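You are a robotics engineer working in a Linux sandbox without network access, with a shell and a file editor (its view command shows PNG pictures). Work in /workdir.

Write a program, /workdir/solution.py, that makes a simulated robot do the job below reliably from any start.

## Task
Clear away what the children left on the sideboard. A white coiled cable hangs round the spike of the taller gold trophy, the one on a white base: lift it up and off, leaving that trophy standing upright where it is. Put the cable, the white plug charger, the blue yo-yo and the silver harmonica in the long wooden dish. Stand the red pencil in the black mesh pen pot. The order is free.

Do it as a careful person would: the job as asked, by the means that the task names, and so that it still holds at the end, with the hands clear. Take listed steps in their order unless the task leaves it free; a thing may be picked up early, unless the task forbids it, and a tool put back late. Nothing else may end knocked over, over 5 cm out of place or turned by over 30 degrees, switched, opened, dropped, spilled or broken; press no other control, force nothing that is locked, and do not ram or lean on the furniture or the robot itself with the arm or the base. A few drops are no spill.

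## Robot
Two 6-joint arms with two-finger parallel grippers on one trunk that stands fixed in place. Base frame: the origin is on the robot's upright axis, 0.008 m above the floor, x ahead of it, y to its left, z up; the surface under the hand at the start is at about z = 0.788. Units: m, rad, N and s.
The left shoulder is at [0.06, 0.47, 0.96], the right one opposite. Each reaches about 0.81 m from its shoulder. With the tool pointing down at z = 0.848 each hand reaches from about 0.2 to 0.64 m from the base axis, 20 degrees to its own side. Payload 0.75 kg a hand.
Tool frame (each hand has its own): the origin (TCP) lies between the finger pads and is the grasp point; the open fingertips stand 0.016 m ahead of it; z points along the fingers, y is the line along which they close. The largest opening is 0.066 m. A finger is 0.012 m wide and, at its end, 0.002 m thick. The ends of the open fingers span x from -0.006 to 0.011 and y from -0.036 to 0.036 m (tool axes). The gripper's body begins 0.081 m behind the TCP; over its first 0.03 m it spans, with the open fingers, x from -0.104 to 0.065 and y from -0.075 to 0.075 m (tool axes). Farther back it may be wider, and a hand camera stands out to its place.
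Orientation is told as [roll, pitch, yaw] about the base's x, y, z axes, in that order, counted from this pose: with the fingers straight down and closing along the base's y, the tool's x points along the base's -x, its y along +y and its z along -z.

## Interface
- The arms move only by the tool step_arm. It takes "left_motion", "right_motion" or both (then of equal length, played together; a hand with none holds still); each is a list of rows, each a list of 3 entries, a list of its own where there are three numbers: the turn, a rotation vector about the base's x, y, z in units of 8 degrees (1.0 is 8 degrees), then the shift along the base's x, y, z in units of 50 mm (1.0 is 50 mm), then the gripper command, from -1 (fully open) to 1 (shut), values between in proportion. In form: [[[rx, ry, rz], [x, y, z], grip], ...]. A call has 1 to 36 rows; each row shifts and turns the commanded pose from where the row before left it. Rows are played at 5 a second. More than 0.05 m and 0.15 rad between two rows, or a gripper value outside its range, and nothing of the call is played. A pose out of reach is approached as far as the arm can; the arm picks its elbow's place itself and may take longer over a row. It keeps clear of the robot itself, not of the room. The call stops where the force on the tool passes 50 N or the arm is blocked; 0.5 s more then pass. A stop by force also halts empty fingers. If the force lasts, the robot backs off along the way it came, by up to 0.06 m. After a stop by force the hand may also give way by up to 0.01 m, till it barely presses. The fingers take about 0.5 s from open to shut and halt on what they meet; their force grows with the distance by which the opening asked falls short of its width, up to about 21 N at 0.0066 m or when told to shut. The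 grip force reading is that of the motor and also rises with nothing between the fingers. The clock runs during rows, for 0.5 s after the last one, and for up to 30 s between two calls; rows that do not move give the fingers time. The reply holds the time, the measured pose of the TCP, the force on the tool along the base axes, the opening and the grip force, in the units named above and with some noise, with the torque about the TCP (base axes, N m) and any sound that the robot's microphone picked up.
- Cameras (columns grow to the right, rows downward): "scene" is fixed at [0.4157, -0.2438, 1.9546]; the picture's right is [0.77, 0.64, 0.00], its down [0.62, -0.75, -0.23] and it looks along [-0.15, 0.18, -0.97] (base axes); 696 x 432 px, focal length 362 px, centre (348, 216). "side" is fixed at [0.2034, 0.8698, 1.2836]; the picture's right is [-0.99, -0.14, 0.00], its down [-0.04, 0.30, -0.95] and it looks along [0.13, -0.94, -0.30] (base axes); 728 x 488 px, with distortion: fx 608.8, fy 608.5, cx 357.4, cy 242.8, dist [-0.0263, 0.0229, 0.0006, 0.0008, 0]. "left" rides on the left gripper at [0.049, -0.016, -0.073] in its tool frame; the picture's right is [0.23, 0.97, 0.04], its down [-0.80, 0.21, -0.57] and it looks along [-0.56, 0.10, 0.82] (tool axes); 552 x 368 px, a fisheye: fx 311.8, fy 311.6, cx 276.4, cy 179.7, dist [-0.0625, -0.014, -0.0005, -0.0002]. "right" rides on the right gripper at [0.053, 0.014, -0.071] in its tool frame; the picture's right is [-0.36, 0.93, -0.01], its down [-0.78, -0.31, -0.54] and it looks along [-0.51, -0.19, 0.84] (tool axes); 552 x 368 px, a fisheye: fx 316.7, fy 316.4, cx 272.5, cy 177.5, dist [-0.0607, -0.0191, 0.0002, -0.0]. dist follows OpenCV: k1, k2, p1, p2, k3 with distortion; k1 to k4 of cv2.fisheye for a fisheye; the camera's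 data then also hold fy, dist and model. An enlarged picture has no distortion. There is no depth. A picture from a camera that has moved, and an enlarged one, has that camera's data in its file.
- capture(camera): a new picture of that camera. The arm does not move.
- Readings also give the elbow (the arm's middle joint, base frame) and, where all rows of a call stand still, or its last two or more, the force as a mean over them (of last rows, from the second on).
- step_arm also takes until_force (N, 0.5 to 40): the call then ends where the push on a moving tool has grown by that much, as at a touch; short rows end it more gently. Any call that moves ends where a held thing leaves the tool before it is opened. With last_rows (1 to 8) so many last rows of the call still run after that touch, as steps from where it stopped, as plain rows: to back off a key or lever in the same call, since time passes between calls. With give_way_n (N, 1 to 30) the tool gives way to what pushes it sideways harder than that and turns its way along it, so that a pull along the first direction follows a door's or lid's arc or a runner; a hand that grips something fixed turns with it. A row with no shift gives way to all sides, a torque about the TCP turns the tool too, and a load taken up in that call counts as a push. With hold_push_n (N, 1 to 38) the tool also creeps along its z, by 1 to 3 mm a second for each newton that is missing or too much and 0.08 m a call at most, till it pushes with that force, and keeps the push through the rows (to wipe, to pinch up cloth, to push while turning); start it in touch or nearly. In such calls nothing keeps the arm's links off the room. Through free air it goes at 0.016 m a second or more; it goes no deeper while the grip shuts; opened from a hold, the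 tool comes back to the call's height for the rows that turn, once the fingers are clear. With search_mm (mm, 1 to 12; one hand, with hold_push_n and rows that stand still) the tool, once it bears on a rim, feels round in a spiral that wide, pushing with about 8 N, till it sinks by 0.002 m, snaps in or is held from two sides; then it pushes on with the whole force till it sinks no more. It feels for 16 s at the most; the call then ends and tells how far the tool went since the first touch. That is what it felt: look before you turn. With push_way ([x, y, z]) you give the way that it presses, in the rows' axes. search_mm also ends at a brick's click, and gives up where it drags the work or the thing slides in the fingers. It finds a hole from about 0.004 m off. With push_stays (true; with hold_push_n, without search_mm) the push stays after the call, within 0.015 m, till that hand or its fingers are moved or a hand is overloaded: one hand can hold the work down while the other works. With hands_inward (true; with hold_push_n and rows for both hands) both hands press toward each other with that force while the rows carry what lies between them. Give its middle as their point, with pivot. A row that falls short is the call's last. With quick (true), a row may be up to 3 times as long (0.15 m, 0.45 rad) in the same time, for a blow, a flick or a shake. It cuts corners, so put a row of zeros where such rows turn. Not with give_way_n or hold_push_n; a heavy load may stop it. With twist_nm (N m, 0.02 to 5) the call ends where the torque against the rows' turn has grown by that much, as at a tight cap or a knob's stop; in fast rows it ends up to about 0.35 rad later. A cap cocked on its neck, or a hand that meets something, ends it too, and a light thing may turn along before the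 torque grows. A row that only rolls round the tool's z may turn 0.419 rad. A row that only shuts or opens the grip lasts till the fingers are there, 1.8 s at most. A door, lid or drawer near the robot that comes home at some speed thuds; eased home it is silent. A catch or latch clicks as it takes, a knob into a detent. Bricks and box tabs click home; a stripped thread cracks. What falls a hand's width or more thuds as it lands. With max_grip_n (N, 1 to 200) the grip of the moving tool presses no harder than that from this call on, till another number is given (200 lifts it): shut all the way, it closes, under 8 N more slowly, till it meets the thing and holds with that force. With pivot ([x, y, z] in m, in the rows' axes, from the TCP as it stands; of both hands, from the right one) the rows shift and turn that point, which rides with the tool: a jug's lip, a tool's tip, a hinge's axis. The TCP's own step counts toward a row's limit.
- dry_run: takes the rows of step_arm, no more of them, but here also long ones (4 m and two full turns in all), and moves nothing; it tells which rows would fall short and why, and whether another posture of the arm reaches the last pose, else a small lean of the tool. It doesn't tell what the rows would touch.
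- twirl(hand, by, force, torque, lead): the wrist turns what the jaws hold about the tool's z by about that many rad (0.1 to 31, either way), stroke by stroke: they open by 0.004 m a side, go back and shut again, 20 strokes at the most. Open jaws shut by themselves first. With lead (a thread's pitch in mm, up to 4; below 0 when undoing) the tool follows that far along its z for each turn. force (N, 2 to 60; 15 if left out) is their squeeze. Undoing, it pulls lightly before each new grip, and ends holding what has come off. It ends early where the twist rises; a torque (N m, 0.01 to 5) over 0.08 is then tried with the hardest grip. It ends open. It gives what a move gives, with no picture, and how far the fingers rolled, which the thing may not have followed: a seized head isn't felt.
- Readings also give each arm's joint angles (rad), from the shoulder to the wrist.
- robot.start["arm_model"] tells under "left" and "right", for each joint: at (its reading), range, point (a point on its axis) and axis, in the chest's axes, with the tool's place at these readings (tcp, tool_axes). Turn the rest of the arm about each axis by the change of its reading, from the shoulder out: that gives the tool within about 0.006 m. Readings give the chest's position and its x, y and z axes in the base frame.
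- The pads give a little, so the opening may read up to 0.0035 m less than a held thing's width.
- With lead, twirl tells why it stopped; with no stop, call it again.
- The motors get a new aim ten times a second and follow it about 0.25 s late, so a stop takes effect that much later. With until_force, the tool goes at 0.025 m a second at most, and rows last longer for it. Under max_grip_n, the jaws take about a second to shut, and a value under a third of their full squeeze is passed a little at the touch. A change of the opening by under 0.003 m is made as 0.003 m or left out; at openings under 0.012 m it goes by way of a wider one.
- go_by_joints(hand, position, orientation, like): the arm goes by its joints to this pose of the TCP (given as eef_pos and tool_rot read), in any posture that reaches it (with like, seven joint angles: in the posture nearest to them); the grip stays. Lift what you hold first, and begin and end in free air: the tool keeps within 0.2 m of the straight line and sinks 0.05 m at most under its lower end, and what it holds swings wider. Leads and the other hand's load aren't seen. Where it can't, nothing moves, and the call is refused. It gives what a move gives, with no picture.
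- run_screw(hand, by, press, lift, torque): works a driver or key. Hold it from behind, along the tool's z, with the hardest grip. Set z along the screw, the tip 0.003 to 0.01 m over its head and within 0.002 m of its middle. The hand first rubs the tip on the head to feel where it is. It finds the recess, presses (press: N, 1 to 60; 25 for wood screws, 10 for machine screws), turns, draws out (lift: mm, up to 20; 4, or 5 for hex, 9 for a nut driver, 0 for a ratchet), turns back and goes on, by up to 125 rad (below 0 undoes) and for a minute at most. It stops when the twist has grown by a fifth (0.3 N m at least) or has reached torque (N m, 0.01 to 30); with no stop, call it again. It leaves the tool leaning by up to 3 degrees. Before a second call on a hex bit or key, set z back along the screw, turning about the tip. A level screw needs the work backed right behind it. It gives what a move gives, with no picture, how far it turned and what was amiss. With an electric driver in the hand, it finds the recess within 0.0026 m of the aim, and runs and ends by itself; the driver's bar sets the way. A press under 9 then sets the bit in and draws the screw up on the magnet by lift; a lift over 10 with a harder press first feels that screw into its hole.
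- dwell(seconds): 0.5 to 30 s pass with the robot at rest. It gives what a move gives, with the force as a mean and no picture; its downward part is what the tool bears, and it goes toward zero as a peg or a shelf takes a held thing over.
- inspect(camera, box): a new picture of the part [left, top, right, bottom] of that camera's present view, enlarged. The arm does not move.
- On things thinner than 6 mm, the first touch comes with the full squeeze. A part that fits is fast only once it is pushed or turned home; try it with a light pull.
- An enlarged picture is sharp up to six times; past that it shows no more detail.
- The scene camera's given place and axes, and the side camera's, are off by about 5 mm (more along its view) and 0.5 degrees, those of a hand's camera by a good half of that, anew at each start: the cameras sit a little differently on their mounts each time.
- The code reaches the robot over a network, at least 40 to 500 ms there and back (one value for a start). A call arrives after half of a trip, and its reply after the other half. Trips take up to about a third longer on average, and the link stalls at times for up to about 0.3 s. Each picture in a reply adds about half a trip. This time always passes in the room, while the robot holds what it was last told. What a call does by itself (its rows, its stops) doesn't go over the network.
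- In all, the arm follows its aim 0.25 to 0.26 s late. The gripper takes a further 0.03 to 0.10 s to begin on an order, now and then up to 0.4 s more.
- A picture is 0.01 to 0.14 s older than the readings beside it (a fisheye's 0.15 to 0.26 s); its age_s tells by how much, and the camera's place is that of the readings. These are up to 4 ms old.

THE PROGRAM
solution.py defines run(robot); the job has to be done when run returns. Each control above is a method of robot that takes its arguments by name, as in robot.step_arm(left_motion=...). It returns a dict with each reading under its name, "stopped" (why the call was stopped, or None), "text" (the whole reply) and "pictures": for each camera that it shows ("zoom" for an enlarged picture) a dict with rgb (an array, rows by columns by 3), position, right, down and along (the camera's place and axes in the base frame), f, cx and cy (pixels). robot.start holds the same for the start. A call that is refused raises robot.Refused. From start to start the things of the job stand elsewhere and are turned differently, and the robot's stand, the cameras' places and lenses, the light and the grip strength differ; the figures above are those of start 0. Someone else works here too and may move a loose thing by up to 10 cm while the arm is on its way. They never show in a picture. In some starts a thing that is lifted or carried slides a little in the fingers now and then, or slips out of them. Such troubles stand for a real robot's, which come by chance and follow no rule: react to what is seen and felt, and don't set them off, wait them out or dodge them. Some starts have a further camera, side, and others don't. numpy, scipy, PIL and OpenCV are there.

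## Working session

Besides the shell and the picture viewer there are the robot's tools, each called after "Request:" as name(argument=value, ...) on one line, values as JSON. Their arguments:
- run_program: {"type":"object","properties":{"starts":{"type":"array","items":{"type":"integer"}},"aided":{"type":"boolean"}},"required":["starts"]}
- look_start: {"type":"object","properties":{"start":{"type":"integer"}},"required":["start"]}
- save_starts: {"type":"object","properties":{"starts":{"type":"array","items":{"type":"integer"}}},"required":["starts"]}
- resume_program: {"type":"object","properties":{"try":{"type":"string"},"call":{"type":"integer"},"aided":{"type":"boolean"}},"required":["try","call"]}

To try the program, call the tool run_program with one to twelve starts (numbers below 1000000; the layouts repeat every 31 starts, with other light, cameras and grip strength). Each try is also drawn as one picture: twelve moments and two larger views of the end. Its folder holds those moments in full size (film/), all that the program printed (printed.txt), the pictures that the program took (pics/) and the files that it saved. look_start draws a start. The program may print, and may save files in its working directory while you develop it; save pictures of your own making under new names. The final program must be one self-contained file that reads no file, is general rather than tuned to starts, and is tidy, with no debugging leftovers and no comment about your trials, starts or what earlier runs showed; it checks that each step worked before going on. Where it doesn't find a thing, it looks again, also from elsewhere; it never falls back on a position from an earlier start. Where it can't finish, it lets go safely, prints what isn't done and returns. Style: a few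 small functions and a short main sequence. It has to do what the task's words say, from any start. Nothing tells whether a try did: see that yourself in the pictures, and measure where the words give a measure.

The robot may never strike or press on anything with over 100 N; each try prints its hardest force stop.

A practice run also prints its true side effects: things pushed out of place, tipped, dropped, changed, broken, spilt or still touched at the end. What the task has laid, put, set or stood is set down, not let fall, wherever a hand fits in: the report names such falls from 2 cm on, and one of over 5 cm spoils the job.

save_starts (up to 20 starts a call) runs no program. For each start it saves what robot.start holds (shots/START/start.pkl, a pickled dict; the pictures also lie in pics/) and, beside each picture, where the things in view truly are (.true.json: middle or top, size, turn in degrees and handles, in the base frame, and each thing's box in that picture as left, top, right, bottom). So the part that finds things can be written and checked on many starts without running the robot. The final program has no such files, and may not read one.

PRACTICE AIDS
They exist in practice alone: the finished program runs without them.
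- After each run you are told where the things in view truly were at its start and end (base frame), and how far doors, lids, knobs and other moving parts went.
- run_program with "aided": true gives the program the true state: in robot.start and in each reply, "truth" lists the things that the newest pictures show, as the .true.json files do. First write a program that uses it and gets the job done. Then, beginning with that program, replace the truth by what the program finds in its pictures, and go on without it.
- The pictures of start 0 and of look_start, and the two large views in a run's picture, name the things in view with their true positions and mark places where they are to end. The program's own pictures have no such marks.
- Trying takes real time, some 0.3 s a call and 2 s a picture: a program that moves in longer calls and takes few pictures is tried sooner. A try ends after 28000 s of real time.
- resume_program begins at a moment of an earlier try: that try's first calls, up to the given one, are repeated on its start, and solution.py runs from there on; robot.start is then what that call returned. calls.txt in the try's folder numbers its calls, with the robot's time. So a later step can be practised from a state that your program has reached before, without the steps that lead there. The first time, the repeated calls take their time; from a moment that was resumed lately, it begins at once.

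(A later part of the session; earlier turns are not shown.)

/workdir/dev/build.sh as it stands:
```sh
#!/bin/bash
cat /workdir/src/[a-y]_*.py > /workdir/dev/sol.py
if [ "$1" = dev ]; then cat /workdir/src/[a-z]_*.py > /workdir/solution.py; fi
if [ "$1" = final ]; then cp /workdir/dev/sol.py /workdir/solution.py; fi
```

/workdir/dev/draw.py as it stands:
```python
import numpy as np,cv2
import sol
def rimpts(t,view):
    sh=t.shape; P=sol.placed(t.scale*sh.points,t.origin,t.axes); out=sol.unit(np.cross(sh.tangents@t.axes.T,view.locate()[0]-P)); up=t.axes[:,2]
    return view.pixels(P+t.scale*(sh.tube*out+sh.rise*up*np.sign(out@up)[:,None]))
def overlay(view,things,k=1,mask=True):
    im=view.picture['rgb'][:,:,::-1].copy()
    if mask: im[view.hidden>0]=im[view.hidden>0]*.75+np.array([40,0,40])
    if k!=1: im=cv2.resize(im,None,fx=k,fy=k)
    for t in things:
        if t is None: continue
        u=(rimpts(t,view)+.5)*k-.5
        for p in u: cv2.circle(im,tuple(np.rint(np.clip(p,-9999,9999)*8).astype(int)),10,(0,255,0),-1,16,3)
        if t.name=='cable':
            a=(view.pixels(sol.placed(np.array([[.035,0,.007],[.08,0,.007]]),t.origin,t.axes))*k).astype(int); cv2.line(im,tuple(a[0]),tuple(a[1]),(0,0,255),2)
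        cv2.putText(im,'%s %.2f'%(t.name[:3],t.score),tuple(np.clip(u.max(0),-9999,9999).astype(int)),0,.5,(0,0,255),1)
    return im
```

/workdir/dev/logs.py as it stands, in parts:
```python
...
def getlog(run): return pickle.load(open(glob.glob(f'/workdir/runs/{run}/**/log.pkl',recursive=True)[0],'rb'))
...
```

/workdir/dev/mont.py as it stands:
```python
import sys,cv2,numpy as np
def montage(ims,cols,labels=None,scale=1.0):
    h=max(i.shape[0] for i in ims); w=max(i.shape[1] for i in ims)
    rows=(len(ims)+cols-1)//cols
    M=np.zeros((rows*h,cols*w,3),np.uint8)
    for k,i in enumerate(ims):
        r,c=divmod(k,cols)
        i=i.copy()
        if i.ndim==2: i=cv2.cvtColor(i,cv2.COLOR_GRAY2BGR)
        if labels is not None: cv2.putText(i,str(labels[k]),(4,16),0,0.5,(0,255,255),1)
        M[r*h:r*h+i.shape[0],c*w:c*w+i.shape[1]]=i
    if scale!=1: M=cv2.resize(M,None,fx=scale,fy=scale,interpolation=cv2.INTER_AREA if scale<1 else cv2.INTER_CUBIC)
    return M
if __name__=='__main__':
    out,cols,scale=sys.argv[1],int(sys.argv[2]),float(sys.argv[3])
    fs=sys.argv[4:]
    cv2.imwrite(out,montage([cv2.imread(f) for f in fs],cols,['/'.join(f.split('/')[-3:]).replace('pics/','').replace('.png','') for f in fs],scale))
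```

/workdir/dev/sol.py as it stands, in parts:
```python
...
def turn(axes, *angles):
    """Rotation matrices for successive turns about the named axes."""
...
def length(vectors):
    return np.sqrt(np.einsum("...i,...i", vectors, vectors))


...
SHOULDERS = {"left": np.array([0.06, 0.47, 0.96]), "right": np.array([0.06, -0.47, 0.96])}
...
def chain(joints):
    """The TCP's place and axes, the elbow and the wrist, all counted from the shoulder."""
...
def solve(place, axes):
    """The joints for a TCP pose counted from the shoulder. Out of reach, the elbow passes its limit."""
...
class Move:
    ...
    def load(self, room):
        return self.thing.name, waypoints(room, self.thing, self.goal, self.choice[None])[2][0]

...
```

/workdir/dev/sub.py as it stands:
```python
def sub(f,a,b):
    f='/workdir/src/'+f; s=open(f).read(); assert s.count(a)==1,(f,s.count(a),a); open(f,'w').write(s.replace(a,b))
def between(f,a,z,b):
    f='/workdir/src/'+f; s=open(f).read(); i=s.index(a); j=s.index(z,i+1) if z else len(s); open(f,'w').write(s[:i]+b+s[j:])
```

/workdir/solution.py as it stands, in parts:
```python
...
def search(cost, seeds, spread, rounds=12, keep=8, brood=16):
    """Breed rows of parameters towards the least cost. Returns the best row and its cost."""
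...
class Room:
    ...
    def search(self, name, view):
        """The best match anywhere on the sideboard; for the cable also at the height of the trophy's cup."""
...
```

Request:
run_program(starts=[0,1,2,3,6,9], aided=true)

```text
start 0: the program ran to its end; ended at 526 s after 313 calls; force stops 0; side effects: none; picture: runs/008_start0/film.png
truly, at the start (base frame, m): coiled cable middle [0.43, 0.278, 1.018]; carved wooden dish middle [0.492, -0.257, 0.81], turned -109.0 degrees; plug charger middle [0.412, 0.14, 0.799], turned -130.0 degrees; yo-yo middle [0.282, 0.027, 0.805], turned 94.0 degrees; harmonica middle [0.335, -0.134, 0.798], turned -171.0 degrees; coloured pencil middle [0.435, -0.036, 0.791], turned -90.0 degrees; pen pot middle [0.338, -0.326, 0.836], turned 122.0 degrees; trophy middle [0.428, 0.289, 0.961], turned -85.0 degrees; framed certificate middle [0.675, 0.117, 0.912], turned -92.0 degrees
truly, at the end (base frame, m): coiled cable middle [0.508, -0.269, 0.814]; carved wooden dish middle [0.495, -0.255, 0.81], turned -107.0 degrees; plug charger middle [0.478, -0.302, 0.813], turned 74.0 degrees; yo-yo middle [0.305, -0.041, 0.805], turned 92.0 degrees; harmonica middle [0.515, -0.214, 0.807], turned 103.0 degrees; coloured pencil middle [0.316, -0.318, 0.862], turned 56.0 degrees; pen pot middle [0.338, -0.326, 0.836], turned 122.0 degrees; trophy middle [0.428, 0.288, 0.961], turned -85.0 degrees
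truly, parts that move: disc player power button slides from 0 (shut) to 3 (open) mm: -0 at the start, -0 to -0 on the way, -0 at the end; sideboard second sliding door slides from 0 (shut) to 580 (open) mm: 0 at the start, 0 to 0 on the way, 0 at the end; sliding window catch slides from 0 (shut) to 20 (open) mm: 20 at the start, 20 to 20 on the way, 20 at the end; disc player play button slides from 0 (shut) to 3 (open) mm: -0 at the start, -0 to -0 on the way, -0 at the end
Traceback (most recent call last):
  File "solution.py", line 1300, in run
    try: _run(rb)
         ~~~~^^^^
  File "solution.py", line 1215, in run
    setbacks[name] += 0.3 if move and carry_out(room, move) else 1
                                      ~~~~~~~~~^^^^^^^^^^^^
  File "solution.py", line 1292, in carry_out
    if len(_SUM)>=10: raise Exception('dev cap')
                      ^^^^^^^^^^^^^^^^^^^^^^^^^^
Exception: dev cap

r:yo->dis FAIL r:cha>dis FAIL r:har>dis l:cab>tab r:cab>dis r:pen>pen FAIL r:yo->dis FAIL r:cha>dis r:pen>pen r:yo->dis FAIL

start 1: the program ran to its end; ended at 634 s after 320 calls; force stops 0; side effects: none; picture: runs/008_start1/film.png
truly, at the start (base frame, m): coiled cable middle [0.397, 0.427, 0.99], turned -156.0 degrees; carved wooden dish middle [0.588, -0.131, 0.811], turned -115.0 degrees; plug charger middle [0.388, 0.242, 0.8], turned 102.0 degrees; yo-yo middle [0.463, 0.227, 0.804], turned -126.0 degrees; harmonica middle [0.289, -0.003, 0.797], turned -114.0 degrees; coloured pencil middle [0.443, 0.069, 0.791], turned -86.0 degrees; pen pot middle [0.344, -0.24, 0.836], turned 29.0 degrees; trophy middle [0.435, 0.444, 0.945], turned -154.0 degrees; television middle [0.484, -0.782, 1.04], turned -86.0 degrees
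truly, at the end (base frame, m): coiled cable middle [0.397, 0.427, 0.99], turned -156.0 degrees; carved wooden dish middle [0.582, -0.116, 0.811], turned -105.0 degrees; plug charger middle [0.577, -0.098, 0.809], turned 166.0 degrees; yo-yo middle [0.598, -0.046, 0.813], turned 115.0 degrees; harmonica middle [0.561, -0.166, 0.806], turned -69.0 degrees; coloured pencil middle [0.349, -0.219, 0.861], turned 173.0 degrees; pen pot middle [0.344, -0.24, 0.836], turned 29.0 degrees; trophy middle [0.435, 0.444, 0.945], turned -154.0 degrees
truly, parts that move: disc player power button slides from 0 (shut) to 3 (open) mm: -0 at the start, -0 to -0 on the way, -0 at the end; disc player play button slides from 0 (shut) to 3 (open) mm: -0 at the start, -0 to -0 on the way, -0 at the end; disc player eject button slides from 0 (shut) to 3 (open) mm: -0 at the start, -0 to -0 on the way, -0 at the end; disc tray slides from 0 (shut) to 148 (open) mm: 0 at the start, 0 to 0 on the way, 0 at the end; sliding window catch slides from 0 (shut) to 20 (open) mm: 20 at the start, 20 to 20 on the way, 20 at the end; sideboard second sliding door slides from 0 (shut) to 580 (open) mm: 0 at the start, 0 to 0 on the way, 0 at the end
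Traceback (most recent call last):
  File "solution.py", line 1300, in run
    try: _run(rb)
         ~~~~^^^^
  File "solution.py", line 1215, in run
    setbacks[name] += 0.3 if move and carry_out(room, move) else 1
                                      ~~~~~~~~~^^^^^^^^^^^^
  File "solution.py", line 1292, in carry_out
    if len(_SUM)>=10: raise Exception('dev cap')
                      ^^^^^^^^^^^^^^^^^^^^^^^^^^
Exception: dev cap

l:yo->dis FAIL l:cha>tab r:cha>dis r:har>dis FAIL l:cab>tab FAIL r:pen>pen l:yo->dis r:har>dis FAIL l:cab>tab FAIL r:har>dis

start 2: the program ran to its end; ended at 997 s after 447 calls; force stops 0; side effects: none; picture: runs/008_start2/film.png
truly, at the start (base frame, m): coiled cable middle [0.497, 0.219, 1.004], turned 147.0 degrees; carved wooden dish middle [0.527, -0.2, 0.809], turned -91.0 degrees; plug charger middle [0.38, -0.008, 0.798], turned -102.0 degrees; yo-yo middle [0.295, 0.016, 0.805], turned -114.0 degrees; harmonica middle [0.376, -0.154, 0.796], turned -32.0 degrees; coloured pencil middle [0.414, -0.074, 0.789], turned -92.0 degrees; pen pot middle [0.359, -0.282, 0.835], turned -3.0 degrees; trophy middle [0.506, 0.218, 0.948], turned 144.0 degrees; disc player power button middle [0.386, 0.486, 0.816], slid to -0.0 (shut 0.0, open 0.003); disc player play button middle [0.387, 0.52, 0.816], slid to -0.0 (shut 0.0, open 0.003); disc player eject button middle [0.391, 0.607, 0.816], slid to -0.0 (shut 0.0, open 0.003); disc player middle [0.504, 0.631, 0.814], turned -92.0 degrees
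truly, at the end (base frame, m): coiled cable middle [0.527, -0.249, 0.817], turned 104.0 degrees; carved wooden dish middle [0.535, -0.198, 0.809], turned -91.0 degrees; plug charger middle [0.551, -0.247, 0.83], turned 156.0 degrees; yo-yo middle [0.525, -0.135, 0.814], turned -143.0 degrees; harmonica middle [0.532, -0.195, 0.805], turned 53.0 degrees; coloured pencil middle [0.378, -0.272, 0.86], turned -175.0 degrees; pen pot middle [0.359, -0.282, 0.835], turned -3.0 degrees; trophy middle [0.506, 0.218, 0.948], turned 144.0 degrees
truly, parts that move: disc player power button slides from 0 (shut) to 3 (open) mm: -0 at the start, -0 to -0 on the way, -0 at the end; disc player play button slides from 0 (shut) to 3 (open) mm: -0 at the start, -0 to -0 on the way, -0 at the end; disc player eject button slides from 0 (shut) to 3 (open) mm: -0 at the start, -0 to -0 on the way, -0 at the end; sliding window catch slides from 0 (shut) to 20 (open) mm: 20 at the start, 20 to 20 on the way, 20 at the end; sideboard second sliding door slides from 0 (shut) to 580 (open) mm: 0 at the start, 0 to 0 on the way, 0 at the end; disc tray slides from 0 (shut) to 148 (open) mm: 0 at the start, 0 to 0 on the way, 0 at the end
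Not done: the cable is not in the dish.
r:yo->dis r:cha>dis FAIL r:har>dis l:cab>tab r:cab>dis r:pen>pen r:cha>dis FAIL r:cha>dis r:cab>dis FAIL r:cab>dis FAIL

start 3: the program ran to its end; ended at 475 s after 283 calls; force stops 0; side effects: none; picture: runs/008_start3/film.png
truly, at the start (base frame, m): coiled cable middle [0.391, 0.224, 1.024]; carved wooden dish middle [0.435, -0.208, 0.829], turned -101.0 degrees; plug charger middle [0.555, 0.105, 0.816], turned -83.0 degrees; yo-yo middle [0.366, 0.099, 0.822], turned 174.0 degrees; harmonica middle [0.297, -0.011, 0.814], turned -94.0 degrees; coloured pencil middle [0.428, 0.0, 0.808], turned -94.0 degrees; pen pot middle [0.262, -0.14, 0.853], turned -10.0 degrees; trophy middle [0.396, 0.232, 0.969], turned -139.0 degrees; framed certificate middle [0.626, 0.141, 0.926], turned -87.0 degrees; trophy middle [0.671, 0.282, 0.903], turned -94.0 degrees
truly, at the end (base frame, m): coiled cable middle [0.431, -0.236, 0.828]; carved wooden dish middle [0.441, -0.199, 0.829], turned -104.0 degrees; plug charger middle [0.457, -0.096, 0.848], turned 127.0 degrees; yo-yo middle [0.433, -0.129, 0.841], turned 143.0 degrees; harmonica middle [0.45, -0.157, 0.824], turned -146.0 degrees; coloured pencil middle [0.27, -0.133, 0.872], turned -117.0 degrees; pen pot middle [0.262, -0.14, 0.853], turned -10.0 degrees; trophy middle [0.399, 0.232, 0.969], turned -140.0 degrees
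truly, parts that move: disc player power button slides from 0 (shut) to 3 (open) mm: -0 at the start, -0 to -0 on the way, -0 at the end; disc player play button slides from 0 (shut) to 3 (open) mm: -0 at the start, -0 to -0 on the way, -0 at the end; disc player eject button slides from 0 (shut) to 3 (open) mm: -0 at the start, -0 to -0 on the way, -0 at the end; sideboard second sliding door slides from 0 (shut) to 580 (open) mm: 0 at the start, 0 to 0 on the way, 0 at the end
Not done: the harmonica is not in the dish.
r:yo->dis FAIL r:cha>dis FAIL r:har>dis l:cab>tab r:cab>dis r:pen>pen r:yo->dis l:cha>dis

start 6: the program ran to its end; ended at 591 s after 297 calls; force stops 0; side effects: none; picture: runs/008_start6/film.png
truly, at the start (base frame, m): coiled cable middle [0.546, 0.381, 1.031]; carved wooden dish middle [0.592, -0.098, 0.827], turned -100.0 degrees; plug charger middle [0.551, 0.107, 0.816], turned 71.0 degrees; yo-yo middle [0.336, 0.22, 0.82], turned 168.0 degrees; harmonica middle [0.422, -0.158, 0.814], turned 49.0 degrees; coloured pencil middle [0.445, 0.005, 0.807], turned -92.0 degrees; pen pot middle [0.38, -0.32, 0.853], turned -136.0 degrees; trophy middle [0.553, 0.384, 0.974], turned -166.0 degrees; disc player eject button middle [0.418, 0.686, 0.834], slid to -0.0 (shut 0.0, open 0.003); disc tray middle [0.496, 0.781, 0.828], slid to 0.0 (shut 0.0, open 0.148); disc player middle [0.53, 0.71, 0.832], turned -92.0 degrees
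truly, at the end (base frame, m): coiled cable middle [0.519, 0.374, 1.021]; carved wooden dish middle [0.588, -0.102, 0.827], turned -100.0 degrees; plug charger middle [0.586, -0.098, 0.825], turned -13.0 degrees; yo-yo middle [0.577, -0.162, 0.829], turned -106.0 degrees; harmonica middle [0.422, -0.158, 0.814], turned 49.0 degrees; coloured pencil middle [0.389, -0.322, 0.871], turned 80.0 degrees; pen pot middle [0.38, -0.32, 0.853], turned -136.0 degrees; trophy middle [0.553, 0.384, 0.974], turned -166.0 degrees
truly, parts that move: disc player eject button slides from 0 (shut) to 3 (open) mm: -0 at the start, -0 to -0 on the way, -0 at the end; disc tray slides from 0 (shut) to 148 (open) mm: 0 at the start, 0 to 0 on the way, 0 at the end; disc player power button slides from 0 (shut) to 3 (open) mm: -0 at the start, -0 to -0 on the way, -0 at the end; disc player play button slides from 0 (shut) to 3 (open) mm: -0 at the start, -0 to -0 on the way, -0 at the end; sliding window catch slides from 0 (shut) to 20 (open) mm: 20 at the start, 20 to 20 on the way, 20 at the end; louvred window shutter slides from 0 (shut) to 560 (open) mm: 0 at the start, 0 to 0 on the way, 0 at the end
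Traceback (most recent call last):
  File "solution.py", line 1300, in run
    try: _run(rb)
         ~~~~^^^^
  File "solution.py", line 1215, in run
    setbacks[name] += 0.3 if move and carry_out(room, move) else 1
                                      ~~~~~~~~~^^^^^^^^^^^^
  File "solution.py", line 1292, in carry_out
    if len(_SUM)>=10: raise Exception('dev cap')
                      ^^^^^^^^^^^^^^^^^^^^^^^^^^
Exception: dev cap

l:yo->dis FAIL r:cha>dis r:har>dis FAIL l:cab>tab FAIL r:pen>pen FAIL r:yo->dis r:yo->dis r:har>dis FAIL l:cab>dis FAIL r:pen>pen

start 9: the program ran to its end; ended at 1000 s after 449 calls; force stops 0; side effects: none; picture: runs/008_start9/film.png
truly, at the start (base frame, m): coiled cable middle [0.595, 0.278, 1.02]; carved wooden dish middle [0.673, -0.24, 0.814], turned -84.0 degrees; plug charger middle [0.61, 0.098, 0.803], turned -10.0 degrees; yo-yo middle [0.374, 0.004, 0.809], turned 176.0 degrees; harmonica middle [0.382, -0.13, 0.801], turned 87.0 degrees; coloured pencil middle [0.502, -0.055, 0.794], turned -83.0 degrees; pen pot middle [0.467, -0.175, 0.84], turned -13.0 degrees; trophy middle [0.589, 0.286, 0.963], turned -62.0 degrees; disc player eject button middle [0.372, 0.615, 0.821], slid to -0.0 (shut 0.0, open 0.003); disc player play button middle [0.382, 0.528, 0.821], slid to -0.0 (shut 0.0, open 0.003); disc tray middle [0.435, 0.721, 0.815], slid to 0.0 (shut 0.0, open 0.148); disc player power button middle [0.386, 0.494, 0.821], slid to -0.0 (shut 0.0, open 0.003); disc player middle [0.48, 0.655, 0.819], turned -83.0 degrees
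truly, at the end (base frame, m): coiled cable middle [0.671, -0.296, 0.835]; carved wooden dish middle [0.674, -0.243, 0.814], turned -79.0 degrees; plug charger middle [0.674, -0.247, 0.811], turned -158.0 degrees; yo-yo middle [0.65, -0.178, 0.818], turned 132.0 degrees; harmonica middle [0.678, -0.299, 0.818], turned 141.0 degrees; coloured pencil middle [0.468, -0.186, 0.858], turned 176.0 degrees; pen pot middle [0.467, -0.176, 0.84], turned -13.0 degrees; trophy middle [0.589, 0.286, 0.963], turned -62.0 degrees
truly, parts that move: disc player eject button slides from 0 (shut) to 3 (open) mm: -0 at the start, -0 to -0 on the way, -0 at the end; disc player play button slides from 0 (shut) to 3 (open) mm: -0 at the start, -0 to -0 on the way, -0 at the end; disc tray slides from 0 (shut) to 148 (open) mm: 0 at the start, 0 to 0 on the way, 0 at the end; disc player power button slides from 0 (shut) to 3 (open) mm: -0 at the start, -0 to -0 on the way, -0 at the end; sideboard second sliding door slides from 0 (shut) to 580 (open) mm: 0 at the start, 0 to 0 on the way, 0 at the end; sliding window catch slides from 0 (shut) to 20 (open) mm: 20 at the start, 20 to 20 on the way, 20 at the end
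Not done: the harmonica is not in the dish.
Not done: the cable is not in the dish.
r:yo->dis l:cha>tab r:cha>dis r:har>dis l:cab>tab r:cab>dis r:pen>pen
```

```bash
cd /workdir
cat > dev/fails.py <<'EOF'
import sys,glob,re
for d in sorted(glob.glob('/workdir/runs/'+sys.argv[1]+'*')):
    try: L=open(d+'/notes.txt').read().split('\n')
    except Exception: continue
    print('==',d[14:],[re.search(r'\(.*\)',l).group() for l in L if 'adjust' in l][-1:]); cur=[]
    for l in L:
        if 'MOVE' in l: cur=[l.split(' [')[0]]
        elif 'grip 66.0 ->' in l or 'pick_up' in l or ('route' in l and 'None' not in l): pass
        else: cur.append(re.sub(r' +',' ',l))
        if 'END False' in l: print(' ; '.join(cur))
EOF
python dev/fails.py 008
```

```text
== 008_start0 ['(68, np.float64(0.54))']
[68 149.1] MOVE right yo-yo dish 1.5 ; [72 157.9] MISSED yo-yo ; [73 162.4] END False hover fix [-2. 34.2 0. ] 0.08
[80 162.4] MOVE right charger dish 2.0 ; [85 177.8] grip 47.3 -> 47.0 ; [89 182.3] slide True [-2.1 0.5 1.2] [-17.1 -31.8 2.4] w 47.0 ; [90 184.1] grip 0.0 -> 33.3 ; [91 185.4] slide False [ -8.3 -9.7 -17.6] [14.6 28.6 -7.8] w 34.3 ; [92 187.8] STOP stopped in row 7 (right hand): the held thing left the tool; the commanded pose is now the measured one [] ; [92 187.8] slide False [ 0.6 -0.5 -5.5] [ 9.7 17.8 0.7] w 0.0 ; [94 193.9] END False hover fix [ 0. -1.4 0. ] 0.92
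[194 334.9] MOVE right pencil pen pot 1.6 ; [199 349.8] grip 21.3 -> 21.6 ; [201 352.4] slide False [-7.8 6.1 32.8] [3.5 8. 4.8] w 21.6 ; [202 353.5] grip 21.3 -> 21.6 ; [203 355.0] slide True [-2.1 6.5 -0.1] [11.9 21. -1.9] w 21.6 ; [204 359.7] END False hover fix [-1.8 0.2 0. ] 0.67
[211 359.7] MOVE right yo-yo dish 3.3 ; [217 374.8] slide False [ 0.1 2.5 42.6] [1.3 4.7 6.5] w 65.9 ; [219 377.6] slide True [-0.9 0.4 -4.5] [ -9.7 -17.5 -0.7] w 65.9 ; [220 381.1] END False hover fix [-0.3 -0.6 0. ] 0.95
[297 501.4] MOVE right yo-yo dish 4.1 ; [303 517.4] slide False [ -0.1 -17.4 33.5] [1.6 4. 5.4] w 65.9 ; [305 520.5] slide True [2.1 2.5 6.2] [-0.5 0.3 -7.5] w 65.9 ; [306 524.1] END False hover fix [-0.8 -0. 0. ] 0.93
== 008_start1 ['(66, np.float64(0.66))']
[69 163.7] MOVE left yo-yo dish 5.8 ; [74 176.8] grip 65.6 -> 66.1 ; [75 178.2] slide False [-21.3 -6.6 32. ] [-0.1 -2.4 5.5] w 66.1 ; [76 179.4] grip 65.6 -> 66.1 ; [77 180.9] slide True [-4.8 -1.1 -2.2] [ 1.4 0. -7.9] w 66.1 ; [78 186.8] END False hover fix [0.1 1.3 0. ] 0.76
[150 307.6] MOVE right harmonica dish 4.0 ; [155 323.0] grip 42.6 -> 43.0 ; [156 324.2] slide False [ 1.8 -13.5 40.5] [2.1 3.5 6. ] w 43.0 ; [157 325.5] grip 42.6 -> 43.0 ; [158 326.9] slide True [1.8 4.3 4.6] [-0.3 -2.4 -9.7] w 43.0 ; [159 330.6] END False hover fix [-0.9 -1.7 0. ] 0.80
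[166 330.6] MOVE left cable table 2.9 ; [170 348.6] MISSED cable ; [171 353.9] END False hover fix [-2.9 -6. 0. ] 0.37
[250 498.0] MOVE right harmonica dish 3.9 ; [255 514.2] grip 42.7 -> 43.0 ; [256 515.5] slide False [-7.3 -9.6 33. ] [3.3 3.7 6.2] w 43.0 ; [257 516.8] grip 42.7 -> 43.0 ; [258 518.5] slide True [ 0.4 2.7 -1.1] [ 0.3 -2.7 -9. ] w 43.0 ; [259 522.1] END False hover fix [-0.6 -1.6 0. ] 0.89
[266 522.1] MOVE left cable table 3.3 ; [270 541.1] MISSED cable ; [271 547.2] END False hover fix [-3.7 0.8 0. ] 0.28
== 008_start2 ['(68, np.float64(0.65))']
[107 233.6] MOVE right charger dish 2.9 ; [112 249.6] grip 51.3 -> 51.2 ; [113 250.9] slide False [-3.2 -4.3 32. ] [-2.1 -2.9 3.9] w 51.2 ; [114 252.2] grip 51.3 -> 51.2 ; [115 253.9] slide False [2.4 1. 8.8] [11.2 18.1 -3.3] w 51.2 ; [116 258.4] END False hover fix [ 0.6 -1.5 0. ] 0.80
[247 511.5] MOVE right charger dish 6.0 ; [252 527.7] grip 52.0 -> 52.1 ; [253 529.0] slide False [-13.4 -19.4 22.9] [-6.4 -9.3 4.4] w 52.1 ; [254 530.2] grip 52.0 -> 52.1 ; [255 532.1] slide True [-3.8 -1.7 -7.1] [ 4.2 4.4 -7. ] w 52.1 ; [256 536.3] END False hover fix [1.8 0.3 0. ] 0.82
[335 715.2] MOVE right cable dish 13.6 ; [339 729.8] MISSED cable ; [340 735.3] END False hover fix [-18.6 21.3 0. ] 0.29
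[368 802.5] MOVE right cable dish 9.4 ; [373 818.9] MISSED cable ; [375 825.9] END False hover fix [1.5 0.3 0. ] 0.40
== 008_start3 ['(65, np.float64(0.54))']
[69 153.5] MOVE right yo-yo dish 1.5 ; [77 168.0] slide False [-3.9 -0.2 37.3] [2.9 6.9 5. ] w 66.0 ; [79 170.1] slide False [ -7.1 -10.1 -19.5] [ 7.3 16. -5.5] w 66.0 ; [81 176.8] END False hover fix [-0.9 -0.3 0. ] 0.93
[86 176.8] MOVE right charger dish 12.1 ; [91 192.8] grip 64.7 -> 66.0 ; [95 197.4] slide True [-2.6 1.3 -0.3] [-22.9 -20.9 7. ] w 66.0 ; [96 199.1] grip 0.0 -> 43.2 ; [97 200.2] slide False [ -9. -5.1 -16. ] [ 24.6 23.9 -10.7] w 43.2 ; [98 201.8] STOP stopped in row 4 (right hand): the held thing left the tool; the commanded pose is now the measured one [] ; [98 201.8] slide False [ -5.5 -2.5 -22.1] [-3.9 -3.7 0.4] w 0.0 ; [99 207.2] END False hover fix [-0.7 3.1 0. ] 0.62
== 008_start6 ['(70, np.float64(0.67))']
[68 177.4] MOVE left yo-yo dish 4.0 ; [72 185.0] MISSED yo-yo ; [73 188.5] END False hover fix [-10.5 -34.8 0. ] 0.11
[105 231.4] MOVE right harmonica dish 3.8 ; [110 243.3] grip 40.4 -> 40.5 ; [112 245.4] slide False [ 1.2 1.6 34.7] [3. 1.3 5.4] w 40.5 ; [113 246.4] grip 40.4 -> 40.5 ; [114 247.8] slide True [1.1 1.2 5.4] [13.2 9.9 -4.1] w 40.5 ; [115 251.5] END False hover fix [-1.4 -0.7 0. ] 0.98
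[119 251.5] MOVE left cable table 9.7 ; [124 272.6] MISSED cable ; [126 283.7] END False hover fix [-13.4 -15.6 0. ] 0.26
[142 315.1] MOVE right pencil pen pot 1.8 ; [147 325.7] grip 21.3 -> 20.8 ; [148 326.8] slide False [-13. -3.6 35.5] [-4.1 -4.6 2.3] w 20.8 ; [149 327.8] grip 21.3 -> 20.8 ; [150 329.0] slide False [5.1 6. 6.6] [-1.1 -1.6 -8.2] w 20.8 ; [151 333.3] END False hover fix [ 0.7 -0.3 0. ] 0.87
[234 462.6] MOVE right harmonica dish 2.7 ; [239 474.7] grip 40.4 -> 40.6 ; [240 475.7] slide False [-9.1 -4.1 45.2] [2.4 1.1 6.5] w 40.6 ; [241 476.8] grip 40.4 -> 40.6 ; [242 477.9] slide False [ 2.4 5.1 15.2] [ 0.6 -1.3 -9.2] w 40.6 ; [243 481.5] END False hover fix [-1.1 -0.4 0. ] 0.85
[247 481.5] MOVE left cable dish 14.0 ; [252 501.7] MISSED cable ; [254 513.0] END False hover fix [-11.6 -14.8 0. ] 0.46
== 008_start9 ['(69, np.float64(0.59))']
```

```bash
cd /workdir/dev; cat > track.py <<'EOF'
from logs import *
from scipy.spatial.transform import Rotation as Rot
import os
def moves(run):
    log=getlog(run); st=log[0][2]; out=[]; cmd={}; last={}
    def meas(r,h): return np.array(r[h+'_eef_pos'])-sol.SHOULDERS[h], sol.turn('zyxy',*r[h+'_tool_rot'][::-1],np.pi)
    for h in('left','right'): cmd[h]=meas(st,h); last[h]=sol.solve(*cmd[h])
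    for i,(n,k,r) in enumerate(log):
        if n=='dwell':
            for h in cmd:
                q=sol.solve(*meas(r,h)); out.append(dict(i=i,h=h,q0=last[h],q=q,path=np.array([sol.solve(*cmd[h])]*2),kind='dwell')); last[h]=q
        if n!='step_arm': continue
        h=[x for x in k if x.endswith('motion')][0][:-7]; p,R=cmd[h]; path=[sol.solve(p,R)]
        for w,d,g in k[h+'_motion']:
            p=p+np.array(d)*.05; R=Rot.from_rotvec(np.radians(8)*np.array(w)).as_matrix()@R; path.append(sol.solve(p,R))
        cmd[h]=(p,R); q=sol.solve(*meas(r,h))
        if r['stopped']: cmd[h]=meas(r,h)
        else: out.append(dict(i=i,h=h,q0=last[h],q=q,path=np.array(path),kind='step',F=r[h+'_wrist_force']))
        last[h]=q
    return out
if __name__=='__main__':
    M={s:moves(f'008_start{s}') for s in(0,1,2,3,6,9)}; pickle.dump(M,open('/tmp/moves.pkl','wb'))
    np.set_printoptions(precision=2)
    for s,a,b in((0,82,92),(0,212,219),(6,236,242)):
        for m in M[s]:
            if a<=m['i']<=b and m['h']=='right': print(m['i'],len(m['path'])-1,'dcmd',np.degrees(m['path'][-1]-m['path'][0])[:5],'dq',np.degrees(m['q']-m['q0'])[:5],'cmd-q',np.degrees(m['path'][-1]-m['q'])[:5],'r %.2f'%sol.length(sol.chain(m['q'])[3][:2]))
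EOF
python track.py
```

```text
82 20 dcmd [-22.85  81.79 -72.45  -7.15 -47.43] dq [-22.3   80.41 -69.03  -6.89 -49.11] cmd-q [ 0.06  0.79 -2.76 -1.    0.98] r 0.57
83 1 dcmd [0. 0. 0. 0. 0.] dq [ 0.   -0.02  0.05 -0.13 -0.25] cmd-q [ 0.06  0.81 -2.8  -0.87  1.23] r 0.57
85 2 dcmd [0. 0. 0. 0. 0.] dq [-0.08  0.23 -0.4   0.14  0.03] cmd-q [ 0.14  0.58 -2.41 -1.01  1.19] r 0.57
86 2 dcmd [-0.17  2.82 -2.71  0.76 -0.48] dq [-0.06  2.54 -2.12  0.6  -0.44] cmd-q [ 0.03  0.87 -3.   -0.85  1.16] r 0.58
87 2 dcmd [ 0.18  2.59 -3.29 -0.08  1.04] dq [-0.04  2.42 -3.07  0.14  0.51] cmd-q [ 0.25  1.04 -3.22 -1.07  1.68] r 0.58
88 2 dcmd [ 0.28  2.97 -3.72  0.24  1.3 ] dq [ 0.19  2.57 -2.97  0.02  1.08] cmd-q [ 0.33  1.44 -3.97 -0.85  1.9 ] r 0.59
89 2 dcmd [-0.46  3.51 -4.77  0.31  1.47] dq [-0.14  3.23 -4.41  0.26  1.34] cmd-q [ 0.    1.72 -4.34 -0.8   2.03] r 0.59
90 2 dcmd [0. 0. 0. 0. 0.] dq [-0.03  0.25 -0.38 -0.01 -0.29] cmd-q [ 0.03  1.47 -3.96 -0.8   2.33] r 0.59
91 3 dcmd [-0.15 -5.95  5.26  1.46  1.32] dq [-0.2  -3.08  4.12  1.37  1.84] cmd-q [ 0.08 -1.4  -2.82 -0.71  1.81] r 0.59
212 2 dcmd [0. 0. 0. 0. 0.] dq [ 0.16 -0.25  0.17  0.22  0.06] cmd-q [ 0.84 -0.27  4.37 -0.38 -2.67] r 0.22
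213 15 dcmd [-22.85  61.73 -42.3   -7.71 -26.85] dq [-21.92  59.42 -38.13  -7.02 -27.85] cmd-q [-0.09  2.04  0.2  -1.08 -1.67] r 0.49
214 1 dcmd [0. 0. 0. 0. 0.] dq [-0.01 -0.01  0.05 -0.   -0.16] cmd-q [-0.08  2.06  0.15 -1.08 -1.51] r 0.49
216 2 dcmd [0. 0. 0. 0. 0.] dq [0. 0. 0. 0. 0.] cmd-q [-0.08  2.06  0.15 -1.08 -1.51] r 0.49
217 2 dcmd [-0.    0.57  5.1   2.38 -5.  ] dq [-0.01  0.21  4.67  1.92 -5.12] cmd-q [-0.07  2.42  0.58 -0.62 -1.39] r 0.48
218 2 dcmd [0. 0. 0. 0. 0.] dq [ 0.01  0.    0.02 -0.   -0.02] cmd-q [-0.08  2.42  0.56 -0.62 -1.37] r 0.48
219 4 dcmd [-0.16  0.81 -5.49  0.93  8.27] dq [-0.37  1.25 -5.06  1.18  8.02] cmd-q [ 0.12  1.97  0.13 -0.86 -1.12] r 0.49
236 15 dcmd [-44.14  43.44 -12.24  -0.1  -58.67] dq [-43.92  41.69  -9.53   2.13 -59.11] cmd-q [ 0.48  1.52 -1.41 -3.17 -0.84] r 0.38
237 1 dcmd [0. 0. 0. 0. 0.] dq [-0.11  0.05 -0.07  0.31  0.06] cmd-q [ 0.59  1.47 -1.34 -3.49 -0.89] r 0.38
239 2 dcmd [0. 0. 0. 0. 0.] dq [ 0.03  0.09 -0.12 -0.2  -0.11] cmd-q [ 0.57  1.38 -1.22 -3.29 -0.78] r 0.38
240 2 dcmd [ 0.33  2.07  3.19  1.9  -3.63] dq [ 0.03  1.87  2.55  2.16 -3.55] cmd-q [ 0.87  1.58 -0.58 -3.55 -0.86] r 0.38
241 2 dcmd [0. 0. 0. 0. 0.] dq [ 0.    0.02  0.01  0.01 -0.03] cmd-q [ 0.87  1.55 -0.59 -3.56 -0.83] r 0.38
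242 2 dcmd [ 0.45 -4.88 -3.14 -2.17  6.26] dq [ 0.4  -2.7  -2.71 -2.51  5.99] cmd-q [ 0.92 -0.62 -1.02 -3.23 -0.56] r 0.38
```

```bash
cd /workdir/dev; cat > t10.py <<'EOF'
from track import *
M=pickle.load(open('/tmp/moves.pkl','rb')); log=getlog('008_start6')
for m in [m for m in M[6] if m['h']=='right' and m['kind']=='step'][:42]:
    pc,Rc,*_=sol.chain(m['path'][-1]); p,R,*_=sol.chain(m['q'])
    print(m['i'],len(m['path'])-1,'cmd-p',(pc-p)*1e3,'rot',np.degrees(Rot.from_matrix(Rc@R.T).as_rotvec()),'cmd-q',np.degrees(m['path'][-1]-m['q']),log[m['i']][2]['t'])
print(log[240][2]['text'][:700])
import collections,re
c=collections.Counter(re.sub(r'[-\d.]+','#',l)[:110] for s in M for n,k,r in getlog(f'008_start{s}') if n=='step_arm' for l in r['text'].split('\n')); print([x for x in c.most_common() if x[1]<900])
EOF
python t10.py
```

```text
3 10 cmd-p [ 0.9 -0.8 -6.9] rot [-0.3 -0.1 -0.2] cmd-q [-0.2 -0.3  1.6 -0.2 -1.1 -0. ] 8.4
4 17 cmd-p [ -0.    2.9 -10.2] rot [-1.  -0.9  0.3] cmd-q [ 1.   1.2  1.1 -1.  -1.4  0.6] 12.4
30 18 cmd-p [ 6.4  5.7 -1.6] rot [ 1.8 -1.6  0.4] cmd-q [-0.3  1.   0.1 -4.3 -3.2  4. ] 69.3
33 9 cmd-p [ 4.3  4.2 -0.4] rot [ 1.3 -1.5 -0.3] cmd-q [ 0.1 -0.1  0.6  0.5 -2.4 -0.4] 73.1
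36 21 cmd-p [2.2 4.3 9.4] rot [ 0.2 -1.5 -0.8] cmd-q [ 0.9 -0.9 -0.4 -1.2 -1.5  1.9] 79.3
39 10 cmd-p [-0.3  4.3  4.5] rot [ 1.  -1.2 -0.3] cmd-q [ 0.8  0.  -0.2 -4.8  0.5  5.3] 83.3
42 9 cmd-p [ 3.4  4.8 -1.4] rot [-0.5 -0.2 -0.4] cmd-q [ 0.1  1.5 -2.1 -0.5  1.   0.5] 87.1
45 30 cmd-p [2.7 1.2 6.4] rot [ 2.6 -0.8  0. ] cmd-q [-0.7 -0.5  0.7  3.8 -1.2 -3.3] 95.1
48 36 cmd-p [ 0.   0.  -4.5] rot [ 0.  -1.2  0.6] cmd-q [ 0.9 -0.1  0.9 -1.1 -1.   0.4] 104.4
49 4 cmd-p [ 0.5 -0.9 -5.6] rot [ 0.1 -1.2  0.5] cmd-q [ 1.  -0.3  1.3 -1.2 -1.2  0.5] 105.8
78 2 cmd-p [ 0.6 -0.6 -5.5] rot [ 0.2 -1.3  0.4] cmd-q [ 0.9 -0.3  1.3 -1.2 -1.3  0.6] 194.5
79 22 cmd-p [6.1 5.  4.9] rot [ 0.5 -1.5 -0.9] cmd-q [ 0.3  1.3 -2.7 -3.   0.5  2.8] 199.5
82 2 cmd-p [5.  3.8 3.8] rot [ 0.3 -1.4 -1.1] cmd-q [ 0.4  1.  -2.1 -3.4  0.4  3.3] 202.2
83 2 cmd-p [5.6 4.5 3.4] rot [ 0.3 -1.4 -0.8] cmd-q [ 0.3  1.3 -2.7 -2.8  0.4  2.5] 203.2
84 2 cmd-p [3.  6.5 3.6] rot [ 0.4 -1.  -1.1] cmd-q [ 0.6  1.6 -3.4 -3.   1.1  3.2] 204.2
85 2 cmd-p [5.8 4.6 4.3] rot [ 0.4 -1.1 -1.3] cmd-q [ 0.3  1.9 -4.2 -2.6  1.5  2.8] 205.2
86 2 cmd-p [3.8 4.6 4.4] rot [ 0.4 -1.4 -1. ] cmd-q [ 0.4  1.8 -3.9 -2.6  1.2  2.4] 206.3
87 2 cmd-p [2.9 2.7 2.9] rot [-0.2 -1.  -1. ] cmd-q [ 0.4  1.6 -3.5 -2.5  1.6  2.3] 207.5
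88 3 cmd-p [ 2.6  8.5 34.7] rot [ 1.9 -2.9 -0.9] cmd-q [ 0.8 -1.5 -1.9 -3.9  0.6  3.7] 208.7
89 7 cmd-p [ 2.   6.3 34.9] rot [ 2.3 -2.7 -0.9] cmd-q [ 0.6 -1.8 -1.4 -3.7  0.3  3.6] 210.8
90 13 cmd-p [ 0.8  3.6 35.6] rot [ 2.2 -2.1 -0.8] cmd-q [ 0.4 -1.1 -3.4 -0.6  2.   0.4] 214.0
91 11 cmd-p [ 4.8  0.3 -0.2] rot [-0.4 -0.2 -1.1] cmd-q [-0.1  2.1 -3.9 -0.1  2.1 -0.6] 216.9
95 2 cmd-p [ 4.4  0.5 -0.9] rot [-0.1 -0.3 -0.9] cmd-q [-0.1  1.7 -3.  -0.   1.4 -0.3] 220.0
96 2 cmd-p [ 3.8  1.2 -4. ] rot [-0.4  0.4 -0.4] cmd-q [-0.2  2.1 -3.4  0.6  1.6 -1.3] 221.1
97 2 cmd-p [ 3.4  1.7 -3.8] rot [-0.5  0.4 -0.7] cmd-q [-0.1  2.4 -4.   0.6  2.1 -1.2] 222.1
98 2 cmd-p [5.4 4.4 1.6] rot [ 0.7 -0.1 -0.8] cmd-q [-0.1  2.1 -4.4  0.9  1.7 -0.8] 223.1
99 2 cmd-p [4.9 3.5 1.2] rot [ 0.4 -0.2 -0.7] cmd-q [-0.1  1.9 -4.   0.6  1.6 -0.8] 224.3
100 8 cmd-p [ 0.7  3.6 23. ] rot [ 1.4 -1.  -0.6] cmd-q [ 0.2 -0.7 -2.8  0.4  1.8 -0.7] 226.6
101 21 cmd-p [-1.4 -2.4 -5. ] rot [ 0.1 -0.9  0.7] cmd-q [ 1.1 -0.6  1.4 -0.9 -1.   0.3] 231.4
106 2 cmd-p [ 0.  -0.7 -4.6] rot [ 0.1 -1.   0.1] cmd-q [ 0.8 -0.3  1.1 -1.  -1.   0.7] 237.0
107 15 cmd-p [ 7.7  4.3 -2.8] rot [-0.3 -1.5 -0.5] cmd-q [ 0.4  1.2 -1.1 -2.2 -1.1  2.1] 240.7
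110 2 cmd-p [ 6.1  4.  -2.9] rot [-0.3 -1.  -0.7] cmd-q [ 0.4  1.2 -1.1 -1.9 -0.8  2.2] 243.3
111 2 cmd-p [ 5.2  5.9 -3. ] rot [-0.5 -1.2  0.1] cmd-q [ 0.7  1.3 -1.3 -2.1 -0.6  1.8] 244.3
112 2 cmd-p [ 1.9  2.4 -7.6] rot [-1.  -0.6 -0.3] cmd-q [ 0.6  1.3 -0.5 -2.4 -0.7  2.4] 245.4
113 2 cmd-p [ 1.9  2.5 -7.3] rot [-1.  -0.6 -0.3] cmd-q [ 0.7  1.3 -0.5 -2.4 -0.7  2.4] 246.4
114 4 cmd-p [2.1 3.1 8.5] rot [ 0.  -1.7 -0.5] cmd-q [ 0.8 -0.8 -0.3 -2.4 -0.3  2.6] 247.8
115 15 cmd-p [ 1.1 -1.8 -5.7] rot [-0.1 -1.2  0.2] cmd-q [ 0.8 -0.3  1.4 -1.2 -1.   0.6] 251.5
143 2 cmd-p [ 1.9 -0.  -6.1] rot [ 0.2 -1.1  0.1] cmd-q [ 0.5 -0.2  1.3 -1.1 -1.4  0.4] 318.6
144 18 cmd-p [7.4 4.9 0.2] rot [ 0.5 -0.1 -0.6] cmd-q [-0.5  1.6 -3.   0.3  0.9 -0.3] 322.9
147 2 cmd-p [ 4.8  2.1 -0.2] rot [-0.3  0.2 -0.8] cmd-q [-0.3  1.4 -2.7  0.3  1.7 -0.3] 325.7
148 2 cmd-p [ 5.1  2.5 -4.1] rot [-0.3  0.2 -0.7] cmd-q [-0.3  1.7 -2.5  0.2  1.2 -0.2] 326.8
149 2 cmd-p [ 4.9  2.3 -3.3] rot [-0.2  0.2 -0.6] cmd-q [-0.3  1.5 -2.3  0.3  1.1 -0.2] 327.8
t: 475.7
left_eef_pos: [0.0787, 0.2505, 1.0493]
left_tool_rot: [0.007, 0.0, -1.466]
left_wrist_force: [0.9, 6.9, -6.9]
left_ft_torque: [-0.34, -0.12, 0.01]
left_gripper_width: 0.066
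left_grasp_force: 0.1
left_joint angles: [1.492, -0.459, 0.0, 2.053, -0.007, 1.55, 0.026]
left_elbow: [0.054, 0.549, 1.2551]
right_eef_pos: [0.4084, -0.1605, 0.8758]
right_tool_rot: [-0.042, -0.459, 0.9]
right_wrist_force: [2.4, 1.1, 6.5]
right_ft_torque: [-0.23, 0.18, 0.08]
right_gripper_width: 0.0406
right_grasp_force: 0.2
right_joint angles: [0.707, 0.267, 0.0, 1.943, 0.096, 0.475, -0.258]
right_elbow: [0.1641, -0.381, 1.234]
right joints allow a turn about the tool's z of: [3.316, -2.793]
chest position: [-0.
[("right joints allow a turn about the tool's z of: [#, #]", 768), ("left joints allow a turn about the tool's z of: [#, #]", 380), ('left_mean force: [#, #, #]', 182), ('right_mean force: [#, #, #]', 182), ('stopped in row # (right hand): the held thing left the tool; the commanded pose is now the measured one', 2)]
```

```bash
cd /workdir/dev; cat > t10.py <<'EOF'
from track import *
from scipy.optimize import least_squares
M=pickle.load(open('/tmp/moves.pkl','rb')); np.set_printoptions(precision=2)
def feats(q):
    p,R,e,w=sol.chain(q); rad=np.stack([np.cos(q[...,0]),np.sin(q[...,0]),0*q[...,0]],-1)
    return (w*rad).sum(-1),((w-e)*rad).sum(-1),(R[...,2]*rad).sum(-1)
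for s in M:
  st=getlog(f'008_start{s}')[0][2]
  for h in('left','right'):
    ms=[m for m in M[s] if m['h']==h and m['kind']=='step' and abs(m['path'][-1]-m['path'][0]).max()>1e-6 and sol.chain(m['q'])[0][2]>-.12]
    n=37; P=np.array([np.vstack([m['path']]+[m['path'][-1:]]*(n-len(m['path']))) for m in ms]); q0=np.array([m['q0'] for m in ms]); q1=np.array([m['q'] for m in ms])
    pc,Rc,*_=sol.chain(P); rw,rf,rh=feats(P)
    def sim(x):
        C=sol.solve(pc+x[:3]*1e-3,Rc@Rot.from_rotvec(np.radians(x[3:6])).as_matrix()); q=q0.copy(); o=0*rw
        g2=rw+.05*rh; g3=rf+.07*rh
        sag=np.radians(np.stack([o,x[6]*g2,x[7]*g3,o,x[8]*rh,o],-1)); band=np.radians(np.stack([o+x[9],x[10]+x[11]*g2,x[12]+o,o+x[13],o+x[14],o+x[15]],-1))
        for k in range(n): q=np.clip(q,C[:,k]+sag[:,k]-abs(band[:,k]),C[:,k]+sag[:,k]+abs(band[:,k]))
        return q
    W=np.array([.5,.5,.4,.1,.2,.05])*1e3
    r=least_squares(lambda x:((sim(x)-q1)*W).ravel(),np.r_[np.zeros(6),2.6,2,0,.1,.5,1.2,.5,.2,.3,.1],loss='soft_l1',max_nfev=30)
    e=sol.length(sol.chain(sim(r.x))[0]-sol.chain(q1)[0])*1e3
    print(s,h[0],len(ms),r.x,'err %.1f %.1f'%(np.median(e),np.percentile(e,90)),np.degrees(np.median(abs(sim(r.x)-q1),0)),np.degrees(st[h+'_tool_rot']))
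EOF
python t10.py
```

```text
0 l 31 [-0.68  0.88  7.21  0.83 -0.44  0.    2.67  1.21  0.62  0.2  -0.35  3.18  0.49  0.55  0.19  0.31] err 2.1 4.6 [0.14 0.17 0.19 0.4  0.25 0.27] [0.69 0.4  0.  ]
0 r 77 [ 1.22  4.35 23.82 -0.64 -2.14  0.27  2.8   1.05  0.05  0.17  0.17  1.9   0.63  0.13  0.4   0.31] err 1.8 19.4 [0.07 0.11 0.24 0.19 0.32 0.18] [-0.52  0.4   0.11]
1 l 52 [-1.71  3.02  5.69  0.69 -0.55  0.07  3.05  0.93  0.17  0.2   0.33  1.81  0.42  0.29  0.17  0.24] err 1.9 3.0 [0.13 0.14 0.2  0.23 0.19 0.16] [0.52 0.4  0.  ]
1 r 48 [-0.76 -0.6   3.25 -0.01 -0.85 -0.06  2.94  1.41  0.15  0.15  0.57  1.19  0.45  0.21  0.21  0.12] err 1.8 2.8 [0.04 0.16 0.25 0.11 0.15 0.19] [-0.11  0.63 -0.29]
2 l 59 [-0.42 -1.18  2.69 -0.08 -0.65  0.12  2.61  1.74  0.1   0.15  0.17  2.17  0.47  0.24 -0.21  0.14] err 1.8 3.1 [0.09 0.17 0.23 0.15 0.16 0.17] [0.11 0.4  0.11]
2 r 119 [-2.67 -0.88  5.28 -0.84 -0.62  0.01  2.88  1.35  0.24 -0.15  0.08  2.24  0.38  0.16  0.19  0.28] err 1.6 3.0 [0.09 0.14 0.14 0.15 0.15 0.21] [-0.46  0.29  0.  ]
3 l 48 [-0.01  1.33  5.18  0.68 -0.33  0.24  2.91  1.15  0.61  0.14  0.43  1.49  0.46  0.25 -0.15  0.2 ] err 2.4 4.2 [0.11 0.3  0.33 0.28 0.17 0.23] [0.52 0.4  0.  ]
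3 r 78 [-0.62 -1.88 16.39  0.39 -0.89 -0.02  3.82 -2.86  0.91  0.57  0.42  1.53  0.42  0.36  0.36  0.36] err 5.7 13.4 [0.18 0.27 0.8  0.84 0.55 0.58] [-0.69  0.4   0.  ]
6 l 41 [-0.68 -1.09  3.88 -0.51 -0.47 -0.02  2.83  1.48  0.04  0.2   0.09  2.29  0.41  0.27  0.26  0.23] err 1.1 2.1 [0.07 0.08 0.11 0.2  0.15 0.2 ] [-1.03  1.2   0.  ]
6 r 89 [-1.51 -1.77 10.08 -1.09 -0.82  0.    3.09  1.67  0.02  0.21  0.11  2.17  0.47  0.2   0.19  0.23] err 1.3 3.7 [0.07 0.12 0.2  0.13 0.18 0.15] [-0.69  0.52  0.11]
9 l 79 [-0.45 -0.79  4.44 -0.6  -0.54  0.02  2.96  1.21  0.01  0.17  0.33  1.7   0.4   0.37  0.21  0.24] err 1.5 2.6 [0.06 0.13 0.17 0.23 0.13 0.14] [-0.92  1.26  0.  ]
9 r 111 [-1.29 -0.33  7.34 -0.78 -0.67 -0.09  3.    1.22 -0.07  0.22  0.08  2.19  0.42  0.29  0.19  0.26] err 1.5 3.5 [0.08 0.13 0.19 0.15 0.21 0.15] [-0.52  0.52  0.  ]
```

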